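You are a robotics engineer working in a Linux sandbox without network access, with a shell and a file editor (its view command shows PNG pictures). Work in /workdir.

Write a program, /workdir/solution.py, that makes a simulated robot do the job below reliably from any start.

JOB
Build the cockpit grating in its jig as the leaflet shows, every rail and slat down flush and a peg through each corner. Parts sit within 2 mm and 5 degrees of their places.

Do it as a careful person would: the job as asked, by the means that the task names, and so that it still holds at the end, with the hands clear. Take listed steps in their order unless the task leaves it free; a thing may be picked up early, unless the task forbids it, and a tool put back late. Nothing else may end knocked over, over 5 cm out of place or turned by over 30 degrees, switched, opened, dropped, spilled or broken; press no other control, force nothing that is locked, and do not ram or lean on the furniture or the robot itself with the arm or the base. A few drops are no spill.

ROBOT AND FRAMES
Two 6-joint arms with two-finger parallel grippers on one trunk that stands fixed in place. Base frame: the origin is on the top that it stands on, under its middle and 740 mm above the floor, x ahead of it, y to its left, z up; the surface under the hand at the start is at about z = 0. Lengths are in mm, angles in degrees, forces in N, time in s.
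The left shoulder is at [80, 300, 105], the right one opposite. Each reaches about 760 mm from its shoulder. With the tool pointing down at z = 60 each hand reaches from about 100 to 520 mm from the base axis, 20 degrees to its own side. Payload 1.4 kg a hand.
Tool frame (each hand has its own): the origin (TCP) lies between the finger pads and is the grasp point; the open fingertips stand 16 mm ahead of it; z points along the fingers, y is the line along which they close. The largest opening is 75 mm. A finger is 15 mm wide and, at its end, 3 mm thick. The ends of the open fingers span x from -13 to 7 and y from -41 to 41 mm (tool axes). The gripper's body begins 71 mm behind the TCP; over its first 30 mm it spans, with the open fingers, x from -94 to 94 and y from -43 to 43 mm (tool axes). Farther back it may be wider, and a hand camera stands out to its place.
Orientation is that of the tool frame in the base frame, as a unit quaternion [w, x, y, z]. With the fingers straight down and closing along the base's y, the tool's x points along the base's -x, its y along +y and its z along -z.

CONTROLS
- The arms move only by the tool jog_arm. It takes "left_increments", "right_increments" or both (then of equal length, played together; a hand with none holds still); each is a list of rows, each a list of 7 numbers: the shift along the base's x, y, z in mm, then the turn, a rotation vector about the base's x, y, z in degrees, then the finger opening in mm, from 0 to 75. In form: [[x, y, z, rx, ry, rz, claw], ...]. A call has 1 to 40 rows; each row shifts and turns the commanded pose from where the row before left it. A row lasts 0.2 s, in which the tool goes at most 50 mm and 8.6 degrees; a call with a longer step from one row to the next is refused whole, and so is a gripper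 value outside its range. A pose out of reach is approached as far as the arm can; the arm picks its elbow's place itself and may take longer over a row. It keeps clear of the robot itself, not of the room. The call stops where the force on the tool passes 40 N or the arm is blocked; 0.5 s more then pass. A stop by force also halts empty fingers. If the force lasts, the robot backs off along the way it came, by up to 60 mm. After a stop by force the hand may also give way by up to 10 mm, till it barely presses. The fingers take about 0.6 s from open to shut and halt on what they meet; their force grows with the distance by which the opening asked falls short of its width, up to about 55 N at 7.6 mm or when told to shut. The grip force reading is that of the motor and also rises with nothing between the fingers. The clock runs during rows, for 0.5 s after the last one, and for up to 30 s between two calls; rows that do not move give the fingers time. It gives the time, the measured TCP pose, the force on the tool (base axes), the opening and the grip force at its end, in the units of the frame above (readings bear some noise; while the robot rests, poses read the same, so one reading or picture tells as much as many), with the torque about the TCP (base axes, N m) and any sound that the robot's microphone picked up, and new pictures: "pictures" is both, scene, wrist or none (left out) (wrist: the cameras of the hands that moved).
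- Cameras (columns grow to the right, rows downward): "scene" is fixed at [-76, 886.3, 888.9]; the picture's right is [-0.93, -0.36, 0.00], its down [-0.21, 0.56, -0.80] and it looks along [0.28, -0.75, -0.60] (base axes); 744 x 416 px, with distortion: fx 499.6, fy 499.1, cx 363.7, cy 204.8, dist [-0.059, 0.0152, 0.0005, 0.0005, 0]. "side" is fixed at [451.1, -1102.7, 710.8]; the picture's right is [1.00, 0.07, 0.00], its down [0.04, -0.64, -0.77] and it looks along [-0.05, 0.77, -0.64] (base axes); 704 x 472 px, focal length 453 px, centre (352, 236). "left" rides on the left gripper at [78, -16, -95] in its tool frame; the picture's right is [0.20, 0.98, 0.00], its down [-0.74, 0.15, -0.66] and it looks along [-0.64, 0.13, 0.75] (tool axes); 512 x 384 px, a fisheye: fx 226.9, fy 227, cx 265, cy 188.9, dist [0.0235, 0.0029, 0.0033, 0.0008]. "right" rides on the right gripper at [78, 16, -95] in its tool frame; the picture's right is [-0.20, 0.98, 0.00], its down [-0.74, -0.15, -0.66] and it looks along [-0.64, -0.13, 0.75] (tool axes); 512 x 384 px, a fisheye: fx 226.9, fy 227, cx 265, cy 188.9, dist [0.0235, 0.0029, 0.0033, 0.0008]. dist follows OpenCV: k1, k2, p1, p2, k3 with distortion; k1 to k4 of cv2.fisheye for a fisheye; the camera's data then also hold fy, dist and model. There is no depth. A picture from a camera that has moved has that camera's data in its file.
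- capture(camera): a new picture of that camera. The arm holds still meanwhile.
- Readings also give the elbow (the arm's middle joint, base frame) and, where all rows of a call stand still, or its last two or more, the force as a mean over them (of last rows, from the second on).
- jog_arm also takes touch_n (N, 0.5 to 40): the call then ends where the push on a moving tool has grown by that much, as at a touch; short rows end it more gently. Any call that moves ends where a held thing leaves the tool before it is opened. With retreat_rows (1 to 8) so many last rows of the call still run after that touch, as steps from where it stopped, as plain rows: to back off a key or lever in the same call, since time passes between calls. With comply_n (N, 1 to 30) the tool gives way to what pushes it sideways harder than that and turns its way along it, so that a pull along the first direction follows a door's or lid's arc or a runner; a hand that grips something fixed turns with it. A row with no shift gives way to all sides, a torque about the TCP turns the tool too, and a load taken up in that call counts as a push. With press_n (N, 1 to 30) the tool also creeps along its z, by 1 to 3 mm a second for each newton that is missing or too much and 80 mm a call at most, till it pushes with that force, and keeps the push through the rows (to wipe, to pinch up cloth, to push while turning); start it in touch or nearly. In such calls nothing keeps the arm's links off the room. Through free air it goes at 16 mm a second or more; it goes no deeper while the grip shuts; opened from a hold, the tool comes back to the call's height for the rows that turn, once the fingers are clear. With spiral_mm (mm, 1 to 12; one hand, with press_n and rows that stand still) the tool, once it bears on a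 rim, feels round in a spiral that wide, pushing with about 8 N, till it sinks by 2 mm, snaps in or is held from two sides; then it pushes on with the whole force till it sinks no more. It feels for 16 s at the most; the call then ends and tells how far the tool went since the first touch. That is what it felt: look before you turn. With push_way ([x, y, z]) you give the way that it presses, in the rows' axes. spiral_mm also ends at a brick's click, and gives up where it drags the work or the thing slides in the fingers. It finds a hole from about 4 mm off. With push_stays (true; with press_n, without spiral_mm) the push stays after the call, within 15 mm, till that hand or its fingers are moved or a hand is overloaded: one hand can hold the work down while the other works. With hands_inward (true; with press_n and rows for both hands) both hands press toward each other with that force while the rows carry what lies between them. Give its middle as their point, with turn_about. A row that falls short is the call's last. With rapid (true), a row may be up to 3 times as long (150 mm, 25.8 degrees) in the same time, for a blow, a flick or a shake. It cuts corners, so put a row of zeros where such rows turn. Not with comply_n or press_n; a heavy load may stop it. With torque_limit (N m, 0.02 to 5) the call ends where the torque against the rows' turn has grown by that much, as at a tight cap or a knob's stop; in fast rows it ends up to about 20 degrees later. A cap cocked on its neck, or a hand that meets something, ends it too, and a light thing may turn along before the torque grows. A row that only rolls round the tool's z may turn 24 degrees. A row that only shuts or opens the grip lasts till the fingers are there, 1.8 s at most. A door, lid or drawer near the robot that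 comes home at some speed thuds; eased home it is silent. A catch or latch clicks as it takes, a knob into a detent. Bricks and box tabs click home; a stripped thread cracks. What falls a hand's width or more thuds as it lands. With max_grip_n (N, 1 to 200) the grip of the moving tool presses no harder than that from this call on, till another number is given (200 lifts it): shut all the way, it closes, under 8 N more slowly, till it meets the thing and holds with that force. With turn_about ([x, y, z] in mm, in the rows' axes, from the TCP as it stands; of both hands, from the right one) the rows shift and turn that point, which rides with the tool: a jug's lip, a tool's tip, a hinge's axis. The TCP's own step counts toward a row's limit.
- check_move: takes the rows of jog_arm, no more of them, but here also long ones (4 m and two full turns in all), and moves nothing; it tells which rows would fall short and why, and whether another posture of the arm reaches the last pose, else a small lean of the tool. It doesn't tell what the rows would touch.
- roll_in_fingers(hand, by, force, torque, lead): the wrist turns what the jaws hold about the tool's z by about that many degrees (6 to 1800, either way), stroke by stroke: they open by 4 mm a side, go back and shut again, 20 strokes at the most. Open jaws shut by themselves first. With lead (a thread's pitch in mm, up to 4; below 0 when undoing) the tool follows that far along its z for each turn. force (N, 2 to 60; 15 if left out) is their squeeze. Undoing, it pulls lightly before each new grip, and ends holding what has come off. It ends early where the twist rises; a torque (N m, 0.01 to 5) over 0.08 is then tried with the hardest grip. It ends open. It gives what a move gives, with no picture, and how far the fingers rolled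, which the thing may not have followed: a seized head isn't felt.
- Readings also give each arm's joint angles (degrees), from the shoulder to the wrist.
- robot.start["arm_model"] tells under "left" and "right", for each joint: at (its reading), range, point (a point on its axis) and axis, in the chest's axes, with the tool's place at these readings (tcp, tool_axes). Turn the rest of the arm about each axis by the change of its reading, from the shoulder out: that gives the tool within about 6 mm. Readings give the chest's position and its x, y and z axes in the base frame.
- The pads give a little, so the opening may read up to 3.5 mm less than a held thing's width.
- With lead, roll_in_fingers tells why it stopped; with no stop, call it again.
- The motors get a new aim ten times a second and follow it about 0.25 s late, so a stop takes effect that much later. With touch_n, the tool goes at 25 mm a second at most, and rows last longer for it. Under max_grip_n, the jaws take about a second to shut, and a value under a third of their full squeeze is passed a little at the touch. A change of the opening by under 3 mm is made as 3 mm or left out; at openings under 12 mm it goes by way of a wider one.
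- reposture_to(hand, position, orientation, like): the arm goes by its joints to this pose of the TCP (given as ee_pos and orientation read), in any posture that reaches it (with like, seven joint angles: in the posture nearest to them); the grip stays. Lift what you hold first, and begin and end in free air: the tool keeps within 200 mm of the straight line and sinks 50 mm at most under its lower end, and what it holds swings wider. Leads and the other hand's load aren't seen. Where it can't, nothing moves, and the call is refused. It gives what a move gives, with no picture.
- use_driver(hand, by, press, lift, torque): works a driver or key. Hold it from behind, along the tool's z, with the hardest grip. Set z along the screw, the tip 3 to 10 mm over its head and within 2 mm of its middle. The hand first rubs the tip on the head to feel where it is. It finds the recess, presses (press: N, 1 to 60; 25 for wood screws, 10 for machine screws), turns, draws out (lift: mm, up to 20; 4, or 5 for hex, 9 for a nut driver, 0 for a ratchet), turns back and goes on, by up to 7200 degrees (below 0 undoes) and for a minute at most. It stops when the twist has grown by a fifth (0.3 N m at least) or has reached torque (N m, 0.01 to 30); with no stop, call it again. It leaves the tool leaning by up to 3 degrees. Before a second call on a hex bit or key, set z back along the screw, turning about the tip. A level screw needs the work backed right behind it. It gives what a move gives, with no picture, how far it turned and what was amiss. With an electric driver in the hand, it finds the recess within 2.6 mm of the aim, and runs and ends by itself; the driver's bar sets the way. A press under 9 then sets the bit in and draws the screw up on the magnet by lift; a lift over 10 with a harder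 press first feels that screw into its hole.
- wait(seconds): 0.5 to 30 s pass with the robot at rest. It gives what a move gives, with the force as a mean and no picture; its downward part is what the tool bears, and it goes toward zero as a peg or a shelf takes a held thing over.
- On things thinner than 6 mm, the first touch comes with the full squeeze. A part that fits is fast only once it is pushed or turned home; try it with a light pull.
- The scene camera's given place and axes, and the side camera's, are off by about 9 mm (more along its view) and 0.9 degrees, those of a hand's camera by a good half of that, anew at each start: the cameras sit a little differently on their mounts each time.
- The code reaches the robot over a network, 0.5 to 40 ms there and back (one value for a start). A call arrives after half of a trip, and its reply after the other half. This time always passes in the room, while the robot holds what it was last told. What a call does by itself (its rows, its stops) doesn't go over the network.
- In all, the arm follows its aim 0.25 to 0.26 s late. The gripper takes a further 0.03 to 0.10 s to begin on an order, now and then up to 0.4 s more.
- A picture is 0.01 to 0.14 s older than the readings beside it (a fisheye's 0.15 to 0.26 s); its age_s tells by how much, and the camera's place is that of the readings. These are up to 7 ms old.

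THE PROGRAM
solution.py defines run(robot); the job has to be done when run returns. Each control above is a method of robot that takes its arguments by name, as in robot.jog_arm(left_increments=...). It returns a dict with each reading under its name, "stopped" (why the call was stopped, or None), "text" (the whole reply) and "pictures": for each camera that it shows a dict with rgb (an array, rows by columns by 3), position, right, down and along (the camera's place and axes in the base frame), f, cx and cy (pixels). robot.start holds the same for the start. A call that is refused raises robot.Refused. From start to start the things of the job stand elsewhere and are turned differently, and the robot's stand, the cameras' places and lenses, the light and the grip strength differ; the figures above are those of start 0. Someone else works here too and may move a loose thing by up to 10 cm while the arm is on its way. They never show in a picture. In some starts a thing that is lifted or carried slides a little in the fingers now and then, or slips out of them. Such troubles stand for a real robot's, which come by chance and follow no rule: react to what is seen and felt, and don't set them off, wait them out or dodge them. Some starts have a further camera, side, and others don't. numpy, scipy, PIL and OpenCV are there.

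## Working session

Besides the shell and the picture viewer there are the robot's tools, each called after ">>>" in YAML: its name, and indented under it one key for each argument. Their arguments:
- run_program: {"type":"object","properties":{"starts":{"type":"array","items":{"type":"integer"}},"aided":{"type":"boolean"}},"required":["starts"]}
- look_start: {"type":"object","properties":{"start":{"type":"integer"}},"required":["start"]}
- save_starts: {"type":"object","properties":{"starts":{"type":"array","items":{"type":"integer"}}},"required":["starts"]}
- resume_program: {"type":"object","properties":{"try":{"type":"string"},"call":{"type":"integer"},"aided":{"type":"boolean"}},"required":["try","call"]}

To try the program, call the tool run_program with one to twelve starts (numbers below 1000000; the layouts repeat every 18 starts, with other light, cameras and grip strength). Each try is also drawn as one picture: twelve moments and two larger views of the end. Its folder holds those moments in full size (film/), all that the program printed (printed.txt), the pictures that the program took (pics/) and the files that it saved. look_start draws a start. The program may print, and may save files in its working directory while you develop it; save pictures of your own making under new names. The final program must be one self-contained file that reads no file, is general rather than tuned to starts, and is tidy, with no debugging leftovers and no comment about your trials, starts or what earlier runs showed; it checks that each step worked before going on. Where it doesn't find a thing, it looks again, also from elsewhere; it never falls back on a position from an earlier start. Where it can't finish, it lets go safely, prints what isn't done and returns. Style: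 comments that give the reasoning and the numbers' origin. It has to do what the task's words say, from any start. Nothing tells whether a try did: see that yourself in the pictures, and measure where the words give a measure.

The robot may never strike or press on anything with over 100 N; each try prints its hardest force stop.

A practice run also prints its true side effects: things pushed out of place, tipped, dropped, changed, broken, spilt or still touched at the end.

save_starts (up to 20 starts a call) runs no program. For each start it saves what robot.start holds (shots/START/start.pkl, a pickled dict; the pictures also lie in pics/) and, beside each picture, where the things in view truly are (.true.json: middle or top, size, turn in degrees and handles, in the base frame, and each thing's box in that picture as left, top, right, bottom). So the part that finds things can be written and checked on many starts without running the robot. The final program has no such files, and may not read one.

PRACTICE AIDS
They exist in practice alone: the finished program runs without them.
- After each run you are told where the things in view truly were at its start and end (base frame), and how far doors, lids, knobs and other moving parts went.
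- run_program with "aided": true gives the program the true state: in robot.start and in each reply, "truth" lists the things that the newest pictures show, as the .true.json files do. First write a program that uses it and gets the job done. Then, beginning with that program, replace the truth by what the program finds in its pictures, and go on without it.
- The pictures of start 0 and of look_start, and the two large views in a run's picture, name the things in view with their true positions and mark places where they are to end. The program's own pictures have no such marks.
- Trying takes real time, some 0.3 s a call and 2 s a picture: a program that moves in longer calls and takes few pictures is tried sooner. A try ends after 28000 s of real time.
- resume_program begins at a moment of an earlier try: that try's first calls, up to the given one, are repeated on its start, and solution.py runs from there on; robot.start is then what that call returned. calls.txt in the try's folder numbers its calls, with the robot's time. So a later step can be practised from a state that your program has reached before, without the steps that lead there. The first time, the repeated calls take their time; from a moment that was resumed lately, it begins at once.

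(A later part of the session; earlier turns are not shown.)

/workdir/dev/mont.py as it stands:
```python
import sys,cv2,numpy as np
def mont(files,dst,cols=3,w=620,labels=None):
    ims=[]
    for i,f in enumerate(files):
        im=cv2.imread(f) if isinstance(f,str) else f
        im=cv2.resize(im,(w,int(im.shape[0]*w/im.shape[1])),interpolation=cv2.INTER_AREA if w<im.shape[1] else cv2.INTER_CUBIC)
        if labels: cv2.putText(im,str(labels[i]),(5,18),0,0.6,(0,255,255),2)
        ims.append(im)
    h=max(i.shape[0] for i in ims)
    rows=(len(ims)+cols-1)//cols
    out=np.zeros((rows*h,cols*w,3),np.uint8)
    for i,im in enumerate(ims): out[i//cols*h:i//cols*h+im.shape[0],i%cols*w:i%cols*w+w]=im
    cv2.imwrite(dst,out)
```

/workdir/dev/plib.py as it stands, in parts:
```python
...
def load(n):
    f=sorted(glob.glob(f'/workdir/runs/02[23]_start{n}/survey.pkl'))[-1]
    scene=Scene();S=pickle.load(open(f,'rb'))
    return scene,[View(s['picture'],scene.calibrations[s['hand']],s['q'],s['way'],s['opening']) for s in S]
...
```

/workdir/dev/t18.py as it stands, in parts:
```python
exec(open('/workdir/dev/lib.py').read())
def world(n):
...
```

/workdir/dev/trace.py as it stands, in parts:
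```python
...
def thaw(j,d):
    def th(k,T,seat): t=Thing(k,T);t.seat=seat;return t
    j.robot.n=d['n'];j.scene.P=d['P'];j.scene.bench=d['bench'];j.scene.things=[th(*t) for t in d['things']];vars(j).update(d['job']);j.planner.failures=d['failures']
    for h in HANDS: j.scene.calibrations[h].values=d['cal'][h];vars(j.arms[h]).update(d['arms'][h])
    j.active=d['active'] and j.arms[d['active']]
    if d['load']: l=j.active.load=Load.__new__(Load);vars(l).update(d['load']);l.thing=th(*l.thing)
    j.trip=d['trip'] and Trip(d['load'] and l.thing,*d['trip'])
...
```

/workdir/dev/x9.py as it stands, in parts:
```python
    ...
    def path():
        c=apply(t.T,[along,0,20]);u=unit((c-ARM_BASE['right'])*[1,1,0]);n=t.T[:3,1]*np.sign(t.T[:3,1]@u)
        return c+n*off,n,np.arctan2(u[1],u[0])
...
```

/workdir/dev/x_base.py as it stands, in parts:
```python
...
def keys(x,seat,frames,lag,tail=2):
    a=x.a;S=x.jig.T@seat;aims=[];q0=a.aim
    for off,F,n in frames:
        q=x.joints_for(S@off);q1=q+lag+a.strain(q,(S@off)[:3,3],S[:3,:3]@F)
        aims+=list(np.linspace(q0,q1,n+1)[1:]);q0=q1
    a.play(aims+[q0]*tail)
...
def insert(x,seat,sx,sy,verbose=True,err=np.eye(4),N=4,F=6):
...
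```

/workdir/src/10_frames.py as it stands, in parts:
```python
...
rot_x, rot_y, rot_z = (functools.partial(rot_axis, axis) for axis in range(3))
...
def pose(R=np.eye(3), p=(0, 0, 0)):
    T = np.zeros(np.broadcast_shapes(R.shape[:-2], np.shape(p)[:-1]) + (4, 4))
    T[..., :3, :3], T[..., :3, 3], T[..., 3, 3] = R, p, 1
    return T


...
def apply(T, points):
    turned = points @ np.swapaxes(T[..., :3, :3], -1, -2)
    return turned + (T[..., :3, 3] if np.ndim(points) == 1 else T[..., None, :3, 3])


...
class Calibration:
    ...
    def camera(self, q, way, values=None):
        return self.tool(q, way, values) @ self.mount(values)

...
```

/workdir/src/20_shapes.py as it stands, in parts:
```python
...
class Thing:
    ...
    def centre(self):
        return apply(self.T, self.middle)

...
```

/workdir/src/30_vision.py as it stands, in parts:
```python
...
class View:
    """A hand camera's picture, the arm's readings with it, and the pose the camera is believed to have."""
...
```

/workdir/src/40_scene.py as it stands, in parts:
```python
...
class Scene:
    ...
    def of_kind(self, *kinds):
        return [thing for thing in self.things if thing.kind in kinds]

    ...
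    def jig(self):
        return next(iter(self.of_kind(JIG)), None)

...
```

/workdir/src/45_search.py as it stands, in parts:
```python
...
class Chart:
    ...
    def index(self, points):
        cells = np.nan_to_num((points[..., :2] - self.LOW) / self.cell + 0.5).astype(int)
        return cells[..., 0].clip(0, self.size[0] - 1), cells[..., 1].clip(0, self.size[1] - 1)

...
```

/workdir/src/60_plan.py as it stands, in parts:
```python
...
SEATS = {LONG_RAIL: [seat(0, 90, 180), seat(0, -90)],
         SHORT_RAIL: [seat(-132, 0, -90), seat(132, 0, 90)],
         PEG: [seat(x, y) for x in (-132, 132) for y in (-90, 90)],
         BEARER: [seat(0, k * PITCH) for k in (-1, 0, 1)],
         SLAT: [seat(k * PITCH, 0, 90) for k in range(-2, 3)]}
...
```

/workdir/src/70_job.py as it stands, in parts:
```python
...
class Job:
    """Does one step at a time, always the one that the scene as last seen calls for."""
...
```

```bash
cd /workdir; cat dev/trace.py dev/lib.py dev/s.py dev/w.py dev/v.sh
```

```text
# ---- development tracer (not part of the solution)
import pickle,time,os,traceback,resource
np.set_printoptions(precision=1,suppress=True,linewidth=220)
def P(*a):
    with open('out.txt','a') as f: print(*a,file=f)
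def show(T): return '[%.1f %.1f %.1f|%.1f %.1f %.1f]'%(*T[:3,3],*(rot_vector(T[:3,:3])/DEG))
def nm(t): return ''.join(w[0] for w in t.kind.split())+'(%d,%d)'%tuple(t.centre[:2])
class Counter:
    def __init__(s,robot,n=0): s.r=robot;s.n=n;s.start=robot.start;s.Refused=robot.Refused;s.truth=robot.start.get('truth');s.t=robot.start.get('time_s',0);s.worst=0
    def __getattr__(s,k):
        f=getattr(s.r,k)
        def g(**kw):
            o=f(**kw);s.n+=1;s.t=o.get('time_s',s.t)
            if o.get('truth'): s.truth=o['truth']
            if o.get('stopped') or re.search('reach|meet|thud|heard|sound|left the',o.get('text','')): P('   !!',s.n,o.get('stopped'),'|',re.findall(r'[^\n]*(?:reach|meet|thud|heard|sound|left the)[^\n]*',o['text'])[:2])
            return o
        return g
def overlay(view,s=1.5):
    m=view.edges;im=cv2.resize(view.rgb[:,:,::-1],None,fx=s,fy=s,interpolation=cv2.INTER_CUBIC)
    if m is not None:
        for (u,v),w,e in zip(m.uv,m.weight,m.telling):
            cv2.circle(im,(int((u+.5)*s*8-4),int((v+.5)*s*8-4)),6,(0,255,0) if w>.3 else (0,0,255) if e else (255,0,0),-1,cv2.LINE_AA,3)
    return im
def freeze(j):
    th=lambda t:(t.kind,t.T,t.seat)
    return dict(n=j.robot.n,P=j.scene.P,cal={h:c.values for h,c in j.scene.calibrations.items()},things=[th(t) for t in j.scene.things],bench=j.scene.bench,
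        arms={h:{**{k:v for k,v in vars(a).items() if k not in('robot','calibration','load','reply')},'reply':{k:v for k,v in a.reply.items() if k!='pictures'}} for h,a in j.arms.items()},
        load=j.active and j.active.load and {**vars(j.active.load),'thing':th(j.active.load.thing)},trip=j.trip and tuple(j.trip)[1:],active=j.active and j.active.hand,
        job={k:v for k,v in vars(j).items() if k not in('robot','scene','arms','planner','trip','active')},failures=j.planner.failures)
def thaw(j,d):
    def th(k,T,seat): t=Thing(k,T);t.seat=seat;return t
    j.robot.n=d['n'];j.scene.P=d['P'];j.scene.bench=d['bench'];j.scene.things=[th(*t) for t in d['things']];vars(j).update(d['job']);j.planner.failures=d['failures']
    for h in HANDS: j.scene.calibrations[h].values=d['cal'][h];vars(j.arms[h]).update(d['arms'][h])
    j.active=d['active'] and j.arms[d['active']]
    if d['load']: l=j.active.load=Load.__new__(Load);vars(l).update(d['load']);l.thing=th(*l.thing)
    j.trip=d['trip'] and Trip(d['load'] and l.thing,*d['trip'])
def wrap(cls,name,before=None,after=None):
    f=getattr(cls,name)
    def g(s,*a,**k):
        if before: before(s,*a,**k)
        o=f(s,*a,**k)
        if after: after(s,o,*a,**k)
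        return o
    setattr(cls,name,g)
def at(j): return '#%d t%d'%(j.robot.n,j.robot.t)
def saw(j,v,arm,slack=1):
    d=twist_between(np.eye(4),arm.drift,v.eye);e=v.edges
    low=[nm(t)+'%.2f/%d'%e.agreement(t) for t in e.things if e.agreement(t)[1]>10 and e.agreement(t)[0]<.55] if e else 'NO EDGES'
    P('    look',j.robot.n,'drift %.2f %.1f'%(np.linalg.norm(d[:3])/DEG,np.linalg.norm(d[3:])),('hold '+show(arm.hold@j.trip.grip)+' %.2f/%d'%e.agreement(arm.load.thing)) if arm.load and e else '',low or '')
    if arm.load and getattr(j,'_place',None) is not None and slack==1 and (inverse(j._place)@arm.load.thing.T)[2,3]<45: P('      at',show(inverse(j._place)@arm.load.thing.T))
    if slack>1 and arm.load: P('      END',show(inverse(j._place)@arm.load.thing.T),'F',arm.reply[arm.hand+'_contact_force'])
    cv2.imwrite('o%04d.jpg'%j.robot.n,overlay(v),[cv2.IMWRITE_JPEG_QUALITY,80])
def looking(j,arm,slack=1):
    d=freeze(j);d['P']=d['P'].astype(np.float32);d['trip']=d['trip'] and (*d['trip'][:4],None,None,None);d['job']={};d['hand']=arm.hand;d['slack']=slack;d['truth']=j.robot.truth
    pickle.dump(d,open('look_%d.pkl'%(j.robot.n+1),'wb'))
wrap(Job,'look',looking,saw)
_rs=Job.run_steps
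def run_steps(arm,place,steps):
    _rs(arm,place,steps);P('    ran',len(steps),show(inverse(place)@arm.tool@arm.hold))
Job.run_steps=staticmethod(run_steps)
def fetching(j,t):
    j._place=None;G=t.grip;T=t.thing.T@t.turn@G
    P(at(j),'FETCH',nm(t.thing),t.hand,'tip',apply(G,TIP),'tilt %.0f'%(np.arccos(-T[2,2])/DEG),'askew %.0f'%(np.arcsin(T[2,1])/DEG),'spots',len(t.places)-len(t.seats),'q',(j.arms[t.hand].calibration.joints(T)/DEG).round())
wrap(Job,'fetch',fetching)
wrap(Job,'set_down',lambda j,a,p,g:P(at(j),'SETDOWN',show(p),g))
wrap(Job,'put_in',lambda j,a,p,g,n:P(at(j),'PUTIN',a.load.thing.kind,n,'gap',g,'q',(a.joints(p@inverse(a.hold))/DEG).round()))
def working(j,a,p,m): j._place=p;P('  ',at(j),'WORK',m)
wrap(Job,'work_in',working)
def accepted(j,t,n):
    c=min([k for k in j.robot.truth if k['name']==t.kind],key=lambda k:np.linalg.norm(k['centre']-t.centre),default=None) if j.robot.truth else None
    P('  ',at(j),'ACCEPT?',nm(t),np.array(j.misfit(t,n)),('truth',c['centre'],c['tilt'],c['foot_top_z']) if c else '')
wrap(Job,'accept',accepted)
wrap(Job,'swing',lambda j,p:P(at(j),'SWING',nm(p.thing),round(heading(p.thing.T)/DEG),p.hand,'to',show(p.end),'tilt',(np.arccos(-(p.thing.T@p.tools)[:,2,2])/DEG).round()))
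wrap(Job,'lose',lambda j,t:P('  ',at(j),'LOST',nm(t)))
wrap(Job,'inspect',lambda j,p:P(at(j),'INSPECT',p),lambda j,o,p:P('    absent',{k:j.scene.absent(k) for k in KIT if j.scene.absent(k)},'last',[nm(t)+show(t.T) for t in j.scene.things[-1:]]))
for _n in('first_survey','survey'): wrap(Job,_n,after=lambda j,o:P(at(j),'SURVEYED absent',{k:j.scene.absent(k) for k in KIT if j.scene.absent(k)},'leads',np.round(j.leads).tolist(),'fingers',list(j.finger_pictures)))
wrap(Job,'recover',lambda j:P('  ',at(j),'MISHAP',traceback.format_exc().strip().split('\n')[-1][-150:]))
def glided(a,o,T,stride=0,within=np.inf):
    if within<2: P('    glide miss %.1f'%a.miss(T),end_note(a,T))
def end_note(a,T): return show(inverse(T)@a.tool) if a.miss(T)>2 else ''
wrap(Arm,'glide',after=glided)
wrap(Arm,'grip',after=lambda a,o,c:c==0 and a.opening>3 and P('    gripped',a.opening))
MOVES=[]
_fo=Arm.follow
def follow(a,points,stride=38.0,claw=None):
    m=dict(n=a.robot.n,hand=a.hand,q0=a.q.copy(),aim0=a.aim.copy(),sag=a.sag.copy(),drag=a.drag.copy(),goal=np.array(points[-1]),stride=stride,load=a.load and a.load.thing.kind)
    _fo(a,points,stride,claw);m.update(q=a.q.copy(),aim=a.aim.copy(),sense=np.sign((a.drag-.9*m['drag'])*(a.sag-m['sag'])));MOVES.append(m)
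Arm.follow=follow
def stepping(j):
    pickle.dump(MOVES,open('moves.pkl','wb'))
    pickle.dump(freeze(j),open('state_%d.pkl'%j.robot.n,'wb'))
    SEEN[j.robot.n]=SEEN.get(j.robot.n,0)+1
    if STOP(j) or SEEN[j.robot.n]>4 or j.robot.t>1500: raise KeyboardInterrupt
STOP=lambda j:False
SEEN={}
RESUME=None
wrap(Job,'step',stepping)
def run(robot):
    if RESUME: 
        d=pickle.load(open('/workdir/runs/'+RESUME,'rb'));robot.start={**pickle.load(open('/workdir/shots/0/start.pkl','rb'))}
    j=Job(Counter(robot))
    if RESUME: thaw(j,d)
    if 'MOCK' in globals(): MOCK.job=j
    try: MAIN(j)
    except KeyboardInterrupt: print('stopped by tracer')
    except Exception: P(traceback.format_exc());raise
    P(at(j),'END cpu %d mem %d'%(time.process_time(),resource.getrusage(resource.RUSAGE_SELF).ru_maxrss/1024),'open',{k:j.planner.open_seats(k) for k in SEATS if j.planner.open_seats(k)})
MAIN=lambda j:j.run()
import sys,glob,pickle,json,time
sys.path.insert(0,'/workdir/dev')
for _f in sorted(glob.glob('/workdir/src/*.py')): exec(compile(open(_f).read(),_f,'exec'))
np.set_printoptions(precision=2,suppress=True,linewidth=200)
from mont import mont
def overlay(view,m,s=2):
    im=cv2.resize(view.rgb[:,:,::-1],None,fx=s,fy=s,interpolation=cv2.INTER_CUBIC)
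    if m is not None:
        for (u,v),w,e in zip(m.uv,m.weight,m.telling):
            cv2.circle(im,(int((u+.5)*s*8-4),int((v+.5)*s*8-4)),8,(0,255,0) if w>.3 else (0,0,255) if e else (255,0,0),-1,cv2.LINE_AA,3)
    return im
"""one line per start: a letter code per event, plus the notable lines"""
import sys,glob,re
for d in sorted(glob.glob('/workdir/runs/%s_start%s'%(sys.argv[1],sys.argv[2] if len(sys.argv)>2 else '*'))):
    out=[]
    for l in open(d+'/out.txt'):
        n=(re.search(r'#(\d+)',l) or [0,''])[1]
        if 'FETCH' in l: m=re.search(r'FETCH (\S+) (\w).*askew (\S+)',l);out.append(' %s:%s%s%s'%(n,m[1],m[2],'~' if abs(float(m[3]))>5 else ''))
        elif 'WORK' in l: out.append('W')
        elif 'ran 6' in l: out.append('p')
        elif 'SETDOWN' in l: out.append('D')
        elif 'ACCEPT' in l: out.append('+')
        elif 'SWING' in l: out.append(' %s:SWING'%n)
        elif 'LOST' in l: out.append('[%s lost %s]'%(n,l.split()[-1]))
        elif 'INSPECT' in l: out.append('I')
        elif 'SURVEYED' in l: out.append(' S%s%s'%(n,re.search(r'absent (\{.*?\})',l)[1].replace('{}','')))
        elif 'MISHAP' in l: out.append('[%s !%s]'%(n,l.split('Mishap: ')[-1].strip()[-28:]))
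        elif '!!' in l: out.append('[!!%s]'%l.strip()[3:70])
        elif 'END cpu' in l: out.append(' '+l.strip()[:120])
        elif 'Error' in l: out.append(l)
    s=''.join(out);s=re.sub(r'(\[\d+ ![^\]]*\])\1+',r'\1*',s)
    print(d.split('/')[-1],s[:1800],'\n')
"""table of fittings: run kinds"""
import sys,glob,re
for d in sorted(glob.glob('/workdir/runs/%s_start*'%sys.argv[1])):
    kind=''
    for l in open(d+'/out.txt'):
        l=re.sub(r' +',' ',l).replace('-0.0','0').replace('0.0','0')
        if 'FETCH' in l: tip=re.search(r'tip \[ ?(\S+) \S+ (\S+?) ?\] tilt (\S+)',l).groups()
        if 'PUTIN' in l:
            m=re.search(r'PUTIN (\w+ \w+) (\d)',l);kind=m[1]
            if kind.split()[1] in sys.argv[2:]: print(d[-2:],kind.split()[1],m[2],'tip',*tip,'q',*re.findall(r'-?\d+',l.split('q')[1])[:3])
        if kind and kind.split()[1] in sys.argv[2:]:
            if 'WORK' in l: w=re.search(r'#(\d+).*\((.*)\)',l).groups()
            if 'hold' in l: h=re.search(r'hold \[(\S+) \S+ (\S+)\|\S+ (\S+) \S+\] (\S+)',l).groups()
            if 'glide miss' in l: g=l.split()[2]
            if ' END [' in l: print('   ',w[0],w[1].replace(' ',''),'m',g,re.search(r'\[.*?\]',l)[0],'h',*h)
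#!/bin/bash
# compact log: v.sh RUN START [from-call] [to-call]
awk -v a=${3:-0} -v b=${4:-99999} '{ if (match($0,/#[0-9]+/)) n=substr($0,RSTART+1,RLENGTH-1)+0; if (n>=a && n<=b) print }' /workdir/runs/$1_start$2/out.txt | sed -E "s/'l\([-0-9,]*\)[0-9./]*',? ?//; s/\[\]//; s/ +/ /g; s/0\. /0 /g" | cut -c1-${W:-170}
```

```bash
cd /workdir; python dev/s.py 027; python - <<'E'
import pickle
d=pickle.load(open('runs/027_start5/look_400.pkl','rb')) if False else None
import glob
f=sorted(glob.glob('runs/027_start5/look_*.pkl'),key=lambda s:int(s.split('_')[-1][:-4]))
print(len(f));d=pickle.load(open(f[60],'rb'));print(f[60],d.keys());
for t in d['truth'][:4]: print(t)
E
ls runs/027_start5 | grep -v -E '^(look_|state_|o0)' ; ls runs/027_start5/pics | head -5; cat dev/h.py
```

```text
027_start10  S50 50:lr(254,439)lW+ 75:lr(404,351)lD 95:lr(246,691)lW+ 125:sr(238,-12)lW+ 153:sr(133,57)l[163 !the fingers were held up] 163:sr(133,57)lW+ 185:lb(388,570)lW+ 210:lb(376,512)lW+ 233:SWING[243 lost lb(424,690)]I 250:SWING[260 lost lb(445,660)]I 267:lb(445,680)l~D 289:lb(415,595)lW+ 309:cs(342,-40)lWW+ 343:cs(450,-25)l[355 !the fingers were held up] 355:cs(450,-25)l[358 lost cs(450,-25)][358 !something has been moved]I 362:cs(446,-23)l[374 !the fingers were held up] 374:cs(446,-23)lW+ 400:cs(516,-40)rW+ 434:cs(553,-46)rD 459:cs(268,-36)lW+ 485:SWING[494 lost cs(656,-134)]I 501:cs(643,-132)rW+ 528:cp(391,-269)rW+ 551:cp(397,-52)lWp+ 575:cp(568,-250)r[583 lost cp(546,-317)][583 !something has been moved]I 588:cp(568,-250)r[594 lost cp(546,-317)][594 !something has been moved]I 600:cp(568,-250)r[605 lost cp(546,-317)][605 !something has been moved]I 610:cp(568,-250)r[614 lost cp(546,-317)][614 !something has been moved]I 619:cp(568,-250)r[624 lost cp(546,-317)][624 !something has been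 moved]I 629:cp(568,-250)r[633 lost cp(546,-318)][633 !something has been moved]I 638:cp(568,-250)r[642 lost cp(546,-318)][642 !something has been moved]I 647:cp(568,-250)r[651 lost cp(546,-318)][651 !something has been moved]I 656:cp(568,-250)r[660 lost cp(546,-317)][660 !something has been moved]I 665:cp(568,-250)r[669 lost cp(546,-317)][669 !something has been moved]I 674:cp(568,-250)r[678 lost cp(546,-317)][678 !something has been moved]I 683:cp(568,-250)r[687 lost cp(546,-317)][687 !something has been moved]I 692:cp(568,-250)r[696 lost cp(546,-317)][696 !something has been moved]I 701:cp(569,-250)r[707 lost cp(546,-317)][707 !something has been moved]I 712:cp(569,-250)r[716 lost cp(547,-316)][716 !something has been moved]I 721:cp(569,-250)r[725 lost cp(546,-318)][725 !something has been  

027_start2  S50 50:lr(338,95)rW+ 75:lr(243,2)lW+ 103:sr(122,-491)rW+ 127:sr(219,-373)r[136 !the fingers were held up] 136:sr(219,-373)rW+ 161:lb(432,172)l[166 lost lb(432,172)][166 !something has been moved]I 171:lb(253,341)lWW+ 212:lb(306,233)lWWW+ 261:lb(473,123)rWW+ 299:cs(276,-413)rWWWW+ 348:cs(414,-366)rW+ 369:cs(476,-385)rW+ 395:cs(345,-356)rW+ #422 t709 END cpu 84 mem 208 open {'cross slat': [3], 'corner peg': [0, 1, 2, 3]} 

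027_start3  S50 50:lr(388,42)rW+ 71:lr(333,-26)rW+ 94:sr(302,-491)rW+ 117:SWING[122 lost sr(179,-320)]I 129:cs(368,-439)rD 146:cp(107,-414)r[!!152 None | ["right hand out of reach, approached as far as the arm ][152 !the arm was stopped] 152:cp(107,-414)r[!!154 None | ["right hand out of reach, approached as far as the arm ][154 !the arm was stopped] 154:cp(107,-414)r[!!155 None | ["right hand out of reach, approached as far as the arm ][155 !the arm was stopped] 155:cp(107,-414)r[!!156 None | ["right hand out of reach, approached as far as the arm ][156 !the arm was stopped] 156:cp(107,-414)r[!!157 None | ["right hand out of reach, approached as far as the arm ][157 !the arm was stopped] 157:cp(107,-414)r[!!158 None | ["right hand out of reach, approached as far as the arm ][158 !the arm was stopped] 158:cp(107,-414)r[!!159 None | ["right hand out of reach, approached as far as the arm ][159 !the arm was stopped] 159:cp(107,-414)r[!!160 None | ["right hand out of reach, approached as far as the arm ][160 !the arm was stopped] 160:cp(107,-414)r[!!161 None | ["right hand out of reach, approached as far as the arm ][161 !the arm was stopped] 161:cp(107,-414)r[!!162 None | ["right hand out of reach, approached as far as the arm ][162 !the arm was stopped] 162:cp(107,-414)r[!!163 None | ["right hand out of reach, approached as far as the arm ][163 !the arm was stopped] 163:cp(107,-414)r[!!164 None | ["right hand out of reach, approached as far as the arm ][164 !the arm was stopped] 164:cp(107,-414)r[!!165 None | ["right hand out of reach, approached as far as the arm ][165 !the arm was stopped] 165:cp(107,-414)r[!!166 None | ["right hand out of reach, approached as far as the arm ][166 !the arm was stopped] 166:cp(107,-414)r[!!167 None | ["right hand out of reach, approached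 as far as 

027_start4  S50 50:lr(245,-33)rW+ 76:lr(400,41)lD 99:lr(167,-12)rW+ 126:sr(148,-521)rW+ 149:sr(270,-468)rW+ 171:lb(390,150)rD 191:lb(295,144)rW+ 216:lb(326,237)lWWWW[268 !the part doesn't go in]D 278:lb(377,5)rWW+ 316:lb(532,89)rWW+ 352:cs(289,-703)rD 374:cs(323,-470)rWWWW[426 !the part doesn't go in]D 434:cs(501,-455)r[443 !the fingers were held up] 443:cs(445,-422)rW+ 471:cs(261,-730)rW+ 503:cs(244,33)rW+ 530:cs(501,-455)rW+ 556:cs(557,-467)r[558 lost cs(557,-467)][558 lost cp(546,-660)][558 lost cp(669,-439)][558 lost cp(339,-589)][558 !something has been moved]I #565 t920 END cpu 112 mem 212 open {'cross slat': [0], 'corner peg': [0, 1, 2, 3]} 

027_start5  S50 50:lr(369,39)rW+ 75:lr(298,-34)rW+ 99:sr(301,-453)rW+ 121:sr(174,-509)rW+ 144:lb(332,112)rWW+ 175:lb(377,210)lD 194:lb(320,107)rW+ 218:lb(434,296)lD 236:lb(392,45)rW+ 263:cs(369,-456)rWWWW+ 318:cs(459,-448)rW+ 342:cs(409,-423)rD 360:cs(432,-444)rD 381:cs(450,-439)rWWW+ 423:cs(527,-427)r[432 !the fingers were held up] 432:cs(527,-427)rWWW+ 477:SWING[485 lost cs(670,-601)]I 492:cs(665,-591)r[504 !the fingers were held up] 504:cs(665,-591)r[518 !the grip missed] 518:cs(665,-591)rW+ 546:cp(332,-593)rWp+ 573:cp(149,-366)rW+ 595:cp(567,-551)rWp+ 617:cp(588,-518)rW+ #647 t1015 END cpu 112 mem 213 open {} 

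027_start6  S50 50:lr(297,-37)rW+ 76:lr(424,-148)rW+ 98:sr(284,-527)rW+ 119:sr(102,-445)rW+ 140:lb(367,54)rW+ 165:lb(436,234)r[171 lost lb(381,112)][171 !something has been moved]I 176:lb(393,113)rW+ 203:lb(436,234)rWWW+ 249:cs(391,-558)rD 267:cs(491,-492)rW+ 293:cs(336,-615)rW+ 320:cs(551,-506)rW+ 349:SWING[354 lost cs(495,-782)]I 361:cs(488,-783)r~[365 lost cp(637,-532)][365 !something has been moved]I 370:cs(488,-783)r~D 397:cs(420,-606)rWWWW[445 !the part doesn't go in]D 453:cs(228,-527)rW+ #476 t757 END cpu 93 mem 210 open {'cross slat': [0], 'corner peg': [0, 1, 2, 3]} 

158
runs/027_start5/look_263.pkl dict_keys(['n', 'P', 'cal', 'things', 'bench', 'arms', 'load', 'trip', 'active', 'job', 'failures', 'hand', 'slack', 'truth'])
{'name': 'long rail', 'centre': [396.0, -99.0, 22.0], 'size': [296.0, 32.0, 20.0], 'yaw': 180.0, 'tilt': 0, 'foot_top_z': [12.0, 32.0]}
{'name': 'long rail', 'centre': [396.0, -281.0, 22.0], 'size': [296.0, 32.0, 20.0], 'yaw': 0.0, 'tilt': 0, 'foot_top_z': [12.0, 32.0]}
{'name': 'short rail', 'centre': [262.0, -191.0, 22.0], 'size': [212.0, 32.0, 20.0], 'yaw': -90.0, 'tilt': 0, 'foot_top_z': [12.0, 32.0]}
{'name': 'short rail', 'centre': [527.0, -191.0, 22.0], 'size': [212.0, 32.0, 20.0], 'yaw': 90.0, 'tilt': 0, 'foot_top_z': [12.0, 32.0]}
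calls.txt
film
film.png
moves.pkl
out.txt
pics
printed.txt
solution.py
000_left.json
000_left.png
000_right.json
000_right.png
000_scene.json
"""hold changes without contact"""
import sys,glob,re,numpy as np
np.set_printoptions(precision=1,suppress=True)
for d in sorted(sum([glob.glob('/workdir/runs/%s_start*'%r) for r in sys.argv[1:]],[])):
    H=[];on=False
    for l in open(d+'/out.txt'):
        if 'FETCH' in l: name=l.split()[3];H=[];on=True
        if 'hold' in l and on:
            m=re.search(r'look (\d+).*hold \[(.*?)\] (\S+)',l);v=np.array(m[2].replace('|',' ').split(),float)[[0,2,4]];H.append((m[1],v,m[3]))
        if on and H and (' ran ' in l or 'SETDOWN' in l and 0):
            on=False
            if max(np.abs(h[1]-H[0][1]).max() for h in H)>1.5: print(d.split('/')[-1],name,*['%s %s %s;'%h for h in H])
```

```bash
cd /workdir; python dev/h.py 027 | cut -c1-260 | head -40; dev/v.sh 027 5 263 300
```

```text
027_start10 cs(342,-40) 319 [ 0.4 -0.1 -0.1] 0.85/68; 321 [ 0.5 -0.2 -0.2] 0.59/61; 323 [ 1.  -1.9  0.4] 0.41/58;
027_start10 cs(643,-132) 511 [-2.3  0.3 -2. ] 0.67/18; 513 [ 1.8  0.2 -9.6] 0.43/20; 517 [-1.5  1.3 -6. ] 0.41/23;
027_start2 cs(276,-413) 308 [-1.   0.2 -0.3] 0.86/66; 310 [ 1.6  4.1 -3.5] 0.44/62; 312 [ 1.9  3.9 -3.3] 0.36/61;
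027_start4 lb(326,237) 228 [ 0.9 -1.6  0.2] 0.60/135; 230 [ 0.9 -1.8  0.2] 0.53/120; 234 [ 1.4 -3.4  0.6] 0.37/119;
027_start4 cs(323,-470) 383 [ 0.4 -1.1 -0. ] 0.87/59; 385 [-2.3 -1.   0.2] 0.34/57; 387 [-2.4 -1.   0.2] 0.26/53;
027_start6 lb(436,234) 220 [ 0.1  2.4 -0.2] 0.47/61; 222 [-2.7 -1.  -3.4] 0.43/68; 225 [-2.4 -2.6 -4.1] 0.47/61;
027_start6 cs(336,-615) 305 [-1.2  0.4 -0.5] 0.88/60; 307 [-0.  -1.6  0.4] 0.55/54; 309 [ 2.5 -2.3 -0.5] 0.60/48;
027_start6 cs(420,-606) 406 [ 0.4 -2.8 -0.3] 0.90/65; 408 [ 0.8 -4.6  0.1] 0.48/60; 410 [ 0.8 -4.5  0. ] 0.55/61;
027_start6 cs(228,-527) 463 [-0.1 -0.4  0.2] 0.89/68; 465 [-0.  -0.8  0.2] 0.57/58; 467 [ 0.4 -2.1  0.5] 0.61/58;
 #263 t427 ACCEPT? lb(388,-235) [ 1.7 -0.4] ('truth', [394.0, -233.0, 22.0], 0, [12.0, 32.0])
#263 t427 FETCH cs(369,-456) right tip [15. 0 9.2] tilt 0 askew 0 spots 0 q [-36. 27. 3. -32. 1. -54.]
 look 265 drift 0.14 0.3 
 look 267 drift 0.12 0.6 
 glide miss 0.4 
 gripped 18.7
 look 272 drift 0.10 0.4 hold [-0.7 -0.2 -0.7|-0.1 -0.5 0.1] 0.92/60 
#272 t438 PUTIN cross slat 4 gap 3.5 q [ 22. 41. -23. -20 1. 68.]
 look 274 drift 0.09 0.4 hold [-0.6 -0.0 -0.5|-0.1 -0.6 0.1] 0.27/55 ['sr(521,-192)0.45/102', 'cs(473,-193)0.27/55']
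 #274 t445 WORK (-1, -1)
 look 278 drift 0.07 0.5 hold [-0.6 0.1 -0.6|-0.1 -0.6 0.2] 0.31/54 ['cs(475,-196)0.31/54']
 at [-3.9 -3.1 31.7|-8.1 -0.2 -0.1]
 glide miss 1.2 
 ran 14 [-0.1 1.2 6.5|-0.5 -0.0 -0.3]
 look 284 drift 0.48 3.1 hold [1.5 0.4 -0.7|-0.6 1.3 0.3] 0.43/43 ['j(389,-191)0.52/72', 'lr(388,-281)0.46/12', 'cs(471,-193)0.43/43']
 END [-1.5 1.7 9.7|-0.1 2.1 -0.0] F [1.9, 2.3, 11.0]
 #286 t466 WORK (1, -1)
 look 288 drift 0.05 0.6 hold [2.5 0.8 -3.3|-0.3 -0.7 0.1] 0.40/57 ['cs(477,-189)0.40/57']
 at [3.6 -5.0 33.6|-8.5 -2.1 0.3]
 glide miss 5.6 [1.1 3.9 2.6|-1.1 0.5 0.1]
 ran 14 [0.6 2.4 -0.7|0.5 0.0 -0.1]
 look 295 drift 0.36 4.0 hold [3.7 0.6 -2.3|-0.9 -2.9 -0.6] 0.53/32 ['lr(388,-282)0.53/15', 'cs(472,-196)0.53/32']
 END [-3.7 1.5 -0.2|0.9 -2.1 0.4] F [0.5, -0.8, 5.0]
 #297 t486 WORK (-1, -1)
 look 299 drift 0.23 0.8 hold [3.9 0.7 -2.3|-0.2 -2.8 -0.6] 0.29/47 ['cs(477,-197)0.29/47']
 at [-4.9 -5.2 31.7|-8.7 -0.1 -0.0]
 glide miss 1.9 
 ran 14 [-3.7 1.2 -0.8|0.6 -0.2 -0.1]
 look 306 drift 0.22 2.3 hold [4.0 0.5 -1.5|-0.3 -5.3 -0.6] 0.61/33 ['j(389,-191)0.46/74', 'lr(388,-282)0.11/15']
 END [-3.9 0.9 -0.7|0.4 -2.4 0.1] F [-0.5, 0.1, 6.8]
```

```bash
cd /workdir; ls runs/027_start5/pics | sed -n '100,110p'; python - <<'E'
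import sys;sys.path.insert(0,'dev')
import cv2,numpy as np,glob
d='runs/027_start5/'
ims=[]
for n in (272,274,278,284):
    o=cv2.imread(d+'o%04d.jpg'%n)
    ims.append(o[90:450,150:630])
a=np.vstack([np.hstack(ims[:2]),np.hstack(ims[2:])])
cv2.imwrite('/tmp/a.png',cv2.resize(a,None,fx=1.5,fy=1.5,interpolation=cv2.INTER_CUBIC))
E
```

```text
162_right.png
166_right.json
166_right.png
170_right.json
170_right.png
172_right.json
172_right.png
174_right.json
174_right.png
180_right.json
180_right.png
```

View /tmp/a.png

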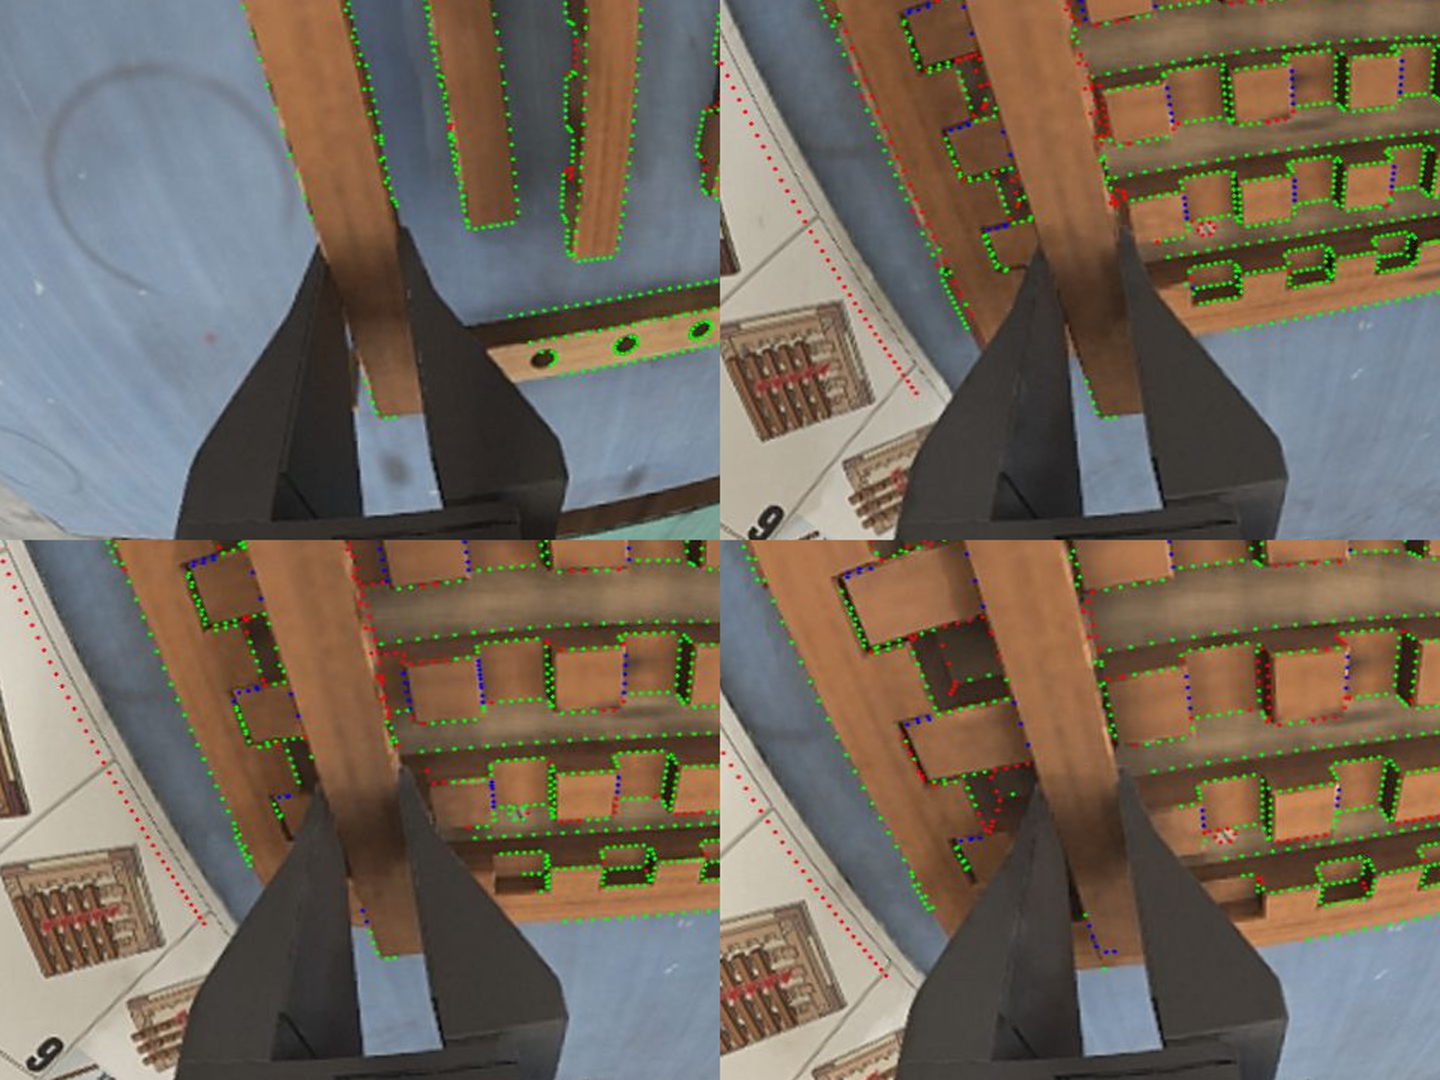

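```bash
cd /workdir; cat > dev/rl.py <<'E'
"""replay of logged looks"""
exec(open('/workdir/dev/lib.py').read())
import types,os
_t=open('/workdir/dev/trace.py').read()
exec(_t[_t.index('def show'):_t.index('class Counter')]);exec(_t[_t.index('def thaw'):_t.index('def wrap')])
START=pickle.load(open('/workdir/shots/0/start.pkl','rb'))
def job(path):
    d=pickle.load(open(path,'rb'));d['P']=d['P'].astype(float)
    j=Job(types.SimpleNamespace(start=START));thaw(j,d);return j,d
def looks(run): return sorted(int(f.split('_')[-1][:-4]) for f in glob.glob('/workdir/runs/%s/look_*.pkl'%run))
def picture(run,n,hand):
    f='/workdir/runs/%s/pics/%03d_%s'%(run,n,hand);p=json.load(open(f+'.json'));p['rgb']=cv2.imread(f+'.png')[:,:,::-1].copy();return p
def replay(run,n):
    j,d=job('/workdir/runs/%s/look_%d.pkl'%(run,n));a=j.arms[d['hand']]
    return j,d,a,View(picture(run,n,a.hand),a.calibration,a.q,a.way,a.opening)
E
cat > dev/t21.py <<'E'
exec(open('/workdir/dev/rl.py').read())
for run in sys.argv[1:]:
    first=None;line=''
    for n in looks(run):
        j,d=job('runs/%s/look_%d.pkl'%(run,n));a=j.arms[d['hand']]
        tj=[k for k in d['truth'] if k['name']=='jig' or 'jig' in k['name']]
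        if tj: off=np.array(tj[0]['centre'][:2])-j.scene.jig.T[:2,3]
        if not a.load:
            if line: print(line)
            first=None;line='';continue
        if first is None: first=a.load.grasp;line='%s %s'%(run[-2:],a.load.thing.kind.split()[1])
        cam=a.calibration.camera(a.q,a.way);T=cam@first;c=apply(T,a.load.thing.middle)+np.r_[off,0]
        k=min([k for k in d['truth'] if k['name']==a.load.thing.kind],key=lambda k:np.linalg.norm(k['centre']-c),default=None)
        if k is None: continue
        e=(k['centre']-c)@T[:3,:3]
        if d['slack']>1: line+=' E'
        else: line+=' %d(%d,%d)'%(n,round(e[0]),round(e[2]))
E
python dev/t21.py 027_start{2,3,4,5,6,10} | cut -c1-200; python -c "
import pickle;d=pickle.load(open('/workdir/runs/027_start5/look_274.pkl','rb'));print([k for k in d['truth'] if 'rail' not in k['name']])"
```

```text
[{'name': 'corner peg', 'centre': [156.0, -367.0, 17.0], 'size': [12.0, 12.0, 34.0], 'yaw': -108.0, 'tilt': 0, 'foot_top_z': [0.0, 34.0]}, {'name': 'corner peg', 'centre': [341.0, -592.0, 17.0], 'size': [12.0, 12.0, 34.0], 'yaw': -94.0, 'tilt': 0, 'foot_top_z': [0.0, 34.0]}, {'name': 'corner peg', 'centre': [576.0, -549.0, 17.0], 'size': [12.0, 12.0, 34.0], 'yaw': 51.0, 'tilt': 0, 'foot_top_z': [0.0, 34.0]}, {'name': 'corner peg', 'centre': [597.0, -515.0, 17.0], 'size': [12.0, 12.0, 34.0], 'yaw': -4.0, 'tilt': 0, 'foot_top_z': [0.0, 34.0]}, {'name': 'long bearer', 'centre': [394.0, -149.0, 22.0], 'size': [256.0, 20.0, 20.0], 'yaw': 0.0, 'tilt': 0, 'foot_top_z': [12.0, 32.0]}, {'name': 'long bearer', 'centre': [394.0, -233.0, 22.0], 'size': [256.0, 20.0, 20.0], 'yaw': -180.0, 'tilt': 0, 'foot_top_z': [12.0, 32.0]}, {'name': 'long bearer', 'centre': [395.0, -191.0, 22.0], 'size': [256.0, 20.0, 20.0], 'yaw': -180.0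, 'tilt': 0, 'foot_top_z': [12.0, 32.0]}, {'name': 'cross slat', 'centre': [479.0, -192.0, 76.0], 'size': [172.0, 20.0, 20.0], 'yaw': 90.0, 'tilt': 0, 'foot_top_z': [66.0, 87.0]}, {'name': 'cross slat', 'centre': [417.0, -422.0, 10.0], 'size': [172.0, 20.0, 20.0], 'yaw': -88.0, 'tilt': 0, 'foot_top_z': [0.0, 20.0]}, {'name': 'cross slat', 'centre': [535.0, -425.0, 10.0], 'size': [172.0, 20.0, 20.0], 'yaw': -95.0, 'tilt': 0, 'foot_top_z': [0.0, 20.0]}, {'name': 'cross slat', 'centre': [707.0, -576.0, 10.0], 'size': [172.0, 20.0, 20.0], 'yaw': 110.0, 'tilt': 0, 'foot_top_z': [0.0, 20.0]}, {'name': 'cross slat', 'centre': [467.0, -447.0, 10.0], 'size': [172.0, 20.0, 20.0], 'yaw': 88.0, 'tilt': 0, 'foot_top_z': [0.0, 20.0]}]Traceback (most recent call last):
  File "/workdir/dev/t21.py", line 12, in <module>
    cam=a.calibration.camera(a.q,a.way);T=cam@first;c=apply(T,a.load.thing.middle)+np.r_[off,0]
                                                                                         ^^^
NameError: name 'off' is not defined
```

```bash
cd /workdir; cat >> dev/rl.py <<'E'
def to_true(j,truth):
    """rigid map from my frame to the true one"""
    A,B=[],[]
    for t in j.scene.of_kind(*SEATS):
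        k=min([k for k in truth if k['name']==t.kind],key=lambda k:np.linalg.norm(k['centre']-t.centre),default=None)
        if k and np.linalg.norm((k['centre']-t.centre))<17: A.append(t.centre[:2]);B.append(k['centre'][:2])
    if len(A)<3: return None
    A,B=np.array(A),np.array(B);a,b=A-A.mean(0),B-B.mean(0)
    th=np.arctan2((a[:,0]*b[:,1]-a[:,1]*b[:,0]).sum(),(a*b).sum());R=rot_z(th)
    return pose(R,np.r_[B.mean(0),0]-R@np.r_[A.mean(0),0])
E
cat > dev/t21.py <<'E'
exec(open('/workdir/dev/rl.py').read())
for run in sys.argv[1:]:
    first=None;line=''
    for n in looks(run):
        j,d=job('runs/%s/look_%d.pkl'%(run,n));a=j.arms[d['hand']]
        W=to_true(j,d['truth'])
        if W is not None: M=W
        if not a.load:
            if line: print(line)
            first=None;line='';continue
        if first is None: first=a.load.grasp;line='%s %s'%(run[-2:],a.load.thing.kind.split()[1]);cnt=0
        cnt+=1
        if cnt==2: first=a.load.grasp
        cam=M@a.calibration.camera(a.q,a.way);T=cam@first;c=apply(T,a.load.thing.middle)
        k=min([k for k in d['truth'] if k['name']==a.load.thing.kind],key=lambda k:np.linalg.norm(k['centre']-c),default=None)
        if k is None: continue
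        e=(k['centre']-c)@(M@a.tool)[:3,:3]
        if d['slack']>1: line+=' E'
        else: line+=' %d,%d'%(round(e[0]),round(e[2]))+('/%d'%(k['tilt']-np.degrees(np.arccos(min(1,T[2,2])))) if abs(k['tilt']-np.degrees(np.arccos(min(1,T[2,2]))))>1.5 else '')
E
python dev/t21.py 027_start{2,3,4,5,6,10} | cut -c1-200 | awk '{printf "%s | ", $0; if (NR%3==0) print ""}'
```

```text
t2 rail 0,-1 0,0 1,0 E | t2 rail 0,0 0,0 0,0 E | t2 rail 1,0 0,0 -1,0 E | 
t2 rail 1,0 0,0 0,0 E | t2 bearer -1,0 -1,-1 0,0 E -1,-2 E | t2 bearer -1,0 0,-1 1,0 E 1,1 E 1,1/-1 E | 
t2 bearer 0,1 -2,1/1 -2,0 E 0,1 E | t2 slat -1,0 -1,0 -1,-1 E -2,-1/1 E -2,-1 E -1,-1 E | t2 slat -1,-1 -1,0 0,-1 E | 
t2 slat -1,-2 -1,-1 -1,-1 E | t2 slat 0,0 0,1 0,0 E | t3 rail 0,0 -1,-1 -1,0 E | 
t3 rail 0,0 1,-1 0,0/-1 E | t3 rail 0,0 1,-1 1,-1 E | t3 slat -1,-1 0,0 | 
t4 rail 0,0 0,0 0,0 E | t4 rail 0,-1 0,0 | t4 rail 0,-1 -1,0 0,0 E | 
t4 rail 0,-1 1,1 0,0 E | t4 rail -1,0 0,0 -1,0 E | t4 bearer 0,-2 1,0 | 
t4 bearer 0,0 0,1 0,0 E | t4 bearer 0,-1 0,-1 1,0 E 0,0 E -1,0 E 0,0 E 1,-1 | t4 bearer 0,-1 0,0 1,0 E 0,-1 E | 
t4 bearer 0,-1 -2,1 -1,0 E -1,0 E | t4 slat 0,0 -1,1 | t4 slat 1,0 0,-1 -1,0 E -1,0 E 0,0 E 0,0 E 0,0/-1 | 
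t4 slat -1,-1 -1,-1 -1,0 E | t4 slat 1,0 0,0 0,-1 E | t4 slat 0,0 0,0 -1,0 E | 
t4 slat 0,0 0,0/1 0,0 E | t5 rail -1,0 0,0 0,0 E | t5 rail 0,-1 0,-1 1,0 E | 
t5 rail 0,0 1,0 0,0 E | t5 rail 0,-1 1,0 0,-1 E | t5 bearer 0,1 -1,0 0,0 E 0,-1 E | 
t5 bearer 0,-1 1,0 | t5 bearer -2,0 1,0 0,0 E | t5 bearer 0,0 1,0 | 
t5 bearer -1,0 0,0 0,0 E | t5 slat 1,0 1,0 0,-1 E 0,0 E 0,0 E 0,1 E | t5 slat -1,-1 0,0 -1,-1 E | 
t5 slat -1,-3 -1,-2 | t5 slat 0,0 -1,-1 | t5 slat -2,0 0,-1 0,-1 E 0,-2/-1 E -1,-3/-4 E | 
t5 slat 1,0 -1,0 -1,-1 E 0,-1 E 0,0 E | t5 slat 1,3 2,3/2 2,2 E | t5 peg 0,-1 -1,-1 0,0 E | 
t5 peg -1,-1 0,0 1,0 E | t5 peg 0,0 1,-1 0,-1 E | t5 peg -1,0 -1,0 0,1 E | 
t6 rail 2,-2 0,0 2,1 E | t6 rail 2,-1 2,-1 2,0 E | t6 rail -1,0 1,1 0,1 E | 
t6 rail -1,-2 0,0 -1,1 E | t6 bearer 2,-3 3,-1 3,-1 E | t6 bearer -1,-2 0,-1 1,-1 E | 
t6 bearer 0,0 -2,-1 0,-1 E -6,-5 E -6,-5/-2 E | t6 slat 0,-1 0,-1 | t6 slat 1,0 1,0 1,0 E | 
t6 slat 0,0 0,0 0,-1 E | t6 slat 0,1 0,2 1,0 E | t6 slat -3,-3 4,4/2 | 
t6 slat -1,-3 -1,-2 -1,-1 E 1,-3 E 0,-3 E 0,-4 E 0,-4/-1 | t6 slat -1,-1 0,0 -1,0 E | 10 rail 0,0 0,0 0,0 E | 
10 rail 0,0 1,1 | 10 rail 1,0 0,0 0,0 E | 10 rail 1,-1 1,0 1,1 E | 
10 rail 1,0 1,0 1,0 E | 10 bearer 1,-1 1,0 0,-1 E | 10 bearer 0,-1 0,-1 0,0 E | 
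10 bearer -1,-1/2 1,0 | 10 bearer 0,0 0,1 0,0 E | 10 slat 0,-2 1,-1 0,-1 E 0,0/-2 E | 
10 slat -1,-1 0,0 0,0 E | 10 slat 2,1 -4,0 0,0 E | 10 slat -3,-2 0,1 | 
10 slat 0,-1 0,-1 -1,0 E | 10 slat -4,-1 2,1/1 -1,-3 E | 10 peg 0,1 -1,0 1,0 E | 
10 peg 0,1 -1,0 -1,0 E | 
```

```bash
cd /workdir; dev/v.sh 027 6 203 249; grep -E '^ *(22[3-9]|23[0-6])\b' runs/027_start6/calls.txt | cut -c1-150; head -c 600 runs/027_start6/printed.txt
```

```text
 #203 t317 ACCEPT? lb(396,-284) [ 1.5 -0.6] ('truth', [394.0, -289.0, 22.0], 0, [12.0, 32.0])
#203 t317 FETCH lb(436,234) right tip [-55.6 0 5.3] tilt 44 askew 0 spots 0 q [ 65. 58. -43. -49. -31. -43.]
 look 205 drift 0.05 1.7 
 look 209 drift 0.32 0.9 
 glide miss 2.5 [-0.9 1.7 -1.4|-0.5 -0.1 0.3]
 gripped 19.3
 look 220 drift 0.00 0.0 hold [0.1 0.0 2.4|-0.0 -0.2 -0.0] 0.47/61 ['lb(434,239)0.47/61']
#220 t337 PUTIN long bearer 0 gap 5.5 q [-10 -26. 64. -82. 6. 3.]
 look 222 drift 0.04 1.0 hold [-2.7 0.6 -1.0|0.2 -3.4 -0.4] 0.43/68 ['j(397,-286)0.38/31', 'cs(496,-817)0.44/105', 'cs(698,-681)0.54/102', 'sr(265,-286)0.08/87', 'lb(396,
 #222 t342 WORK (1, 1)
 look 225 drift 0.24 0.9 hold [-2.4 0.6 -2.6|-0.0 -4.1 -0.3] 0.47/61 ['j(397,-286)0.45/36', 'cp(636,-532)0.43/15', 'lr(397,-376)0.48/100', 'sr(265,-286)0.22/95', 'lb(397,
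 at [0.8 4.0 34.6|8.2 -2.2 0.1]
 glide miss 1.2 
 ran 13 [-2.4 -2.1 2.2|-0.4 0.5 -0.2]
 look 229 drift 0.98 3.4 hold [3.5 1.0 -3.5|0.2 -5.3 -0.6] 0.51/51 ['j(397,-286)0.47/61', 'cs(698,-681)0.46/61', 'cp(446,-449)0.50/17', 'cp(636,-532)0.32/13', 'lr(397,-37
 END [-4.3 0.7 5.5|-0.7 -1.5 -0.2] F [-3.9, -0.2, 13.3]
 #231 t360 WORK (1, -1)
 look 234 drift 0.19 0.6 hold [4.6 0.9 -5.0|0.7 -5.1 -1.1] 0.49/77 ['cp(446,-449)0.48/29', 'cp(636,-532)0.40/14', 'sr(265,-286)0.37/84', 'lb(396,-284)0.35/181', 'lb(399,-
 at [1.9 -3.2 34.9|-8.7 -1.7 -0.0]
 glide miss 1.1 
 ran 13 [-9.5 2.8 -2.1|0.2 1.7 0.4]
 look 238 drift 0.73 2.1 hold [3.4 1.2 -3.8|1.0 -5.5 -0.8] 0.44/50 ['j(397,-286)0.47/70', 'cs(698,-681)0.53/61', 'cp(636,-532)0.17/12', 'sr(265,-286)0.35/105', 'lb(392,-3
 END [-4.8 2.0 0.7|0.1 0.8 0.0] F [-4.3, 1.9, 13.4]
 #240 t377 WORK (-1, 1)
 look 242 drift 0.25 0.4 hold [1.7 0.6 -0.7|1.0 -6.1 -0.5] 0.54/79 ['j(397,-286)0.51/29', 'cs(496,-817)0.49/89', 'sr(265,-286)0.29/93', 'lb(397,-327)0.54/79']
 at [-0.0 2.1 34.5|7.8 0.8 -0.6]
 glide miss 0.7 
 ran 13 [-6.5 -1.4 -4.5|-0.3 1.6 -0.6]
 look 245 drift 0.74 2.7 hold [-0.6 0.5 1.1|1.0 -6.7 -0.4] 0.57/44 ['j(397,-286)0.51/79', 'cs(698,-681)0.52/63', 'cp(636,-532)0.30/13', 'sr(265,-286)0.32/108']
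 END [-0.2 1.1 -0.4|0.1 0.2 -0.4] F [-3.3, 2.1, 7.9]
 look 249 drift 0.28 0.4 ['cs(496,-818)0.48/92', 'cp(636,-532)0.52/21', 'sr(265,-286)0.33/78']
 #249 t392 ACCEPT? lb(398,-327) [ 1.7 -0.7] ('truth', [394.0, -331.0, 22.0], 0, [12.0, 32.0])
#249 t392 FETCH cs(391,-558) right tip [15. 0 9.2] tilt 0 askew 0 spots 0 q [-45. 45. -27. -20 -2. -52.]
 look 251 drift 0.23 1.0 
 look 254 drift 0.13 0.8 
 glide miss 1.3 
 gripped 19.0
 look 259 drift 0.18 0.5 hold [-1.0 0.2 -3.6|-0.4 -0.4 0.3] 0.80/55 
223 344.9 s jog_arm
224 346.0 s jog_arm
225 346.0 s capture
226 348.0 s jog_arm
227 349.1 s jog_arm
228 357.0 s jog_arm
229 357.0 s capture
230 358.8 s jog_arm
231 360.4 s jog_arm
232 361.7 s jog_arm
233 362.8 s jog_arm
234 362.8 s capture
235 364.8 s jog_arm
236 365.9 s jog_arm
Not done: 1 x cross slat, 4 x corner peg
```

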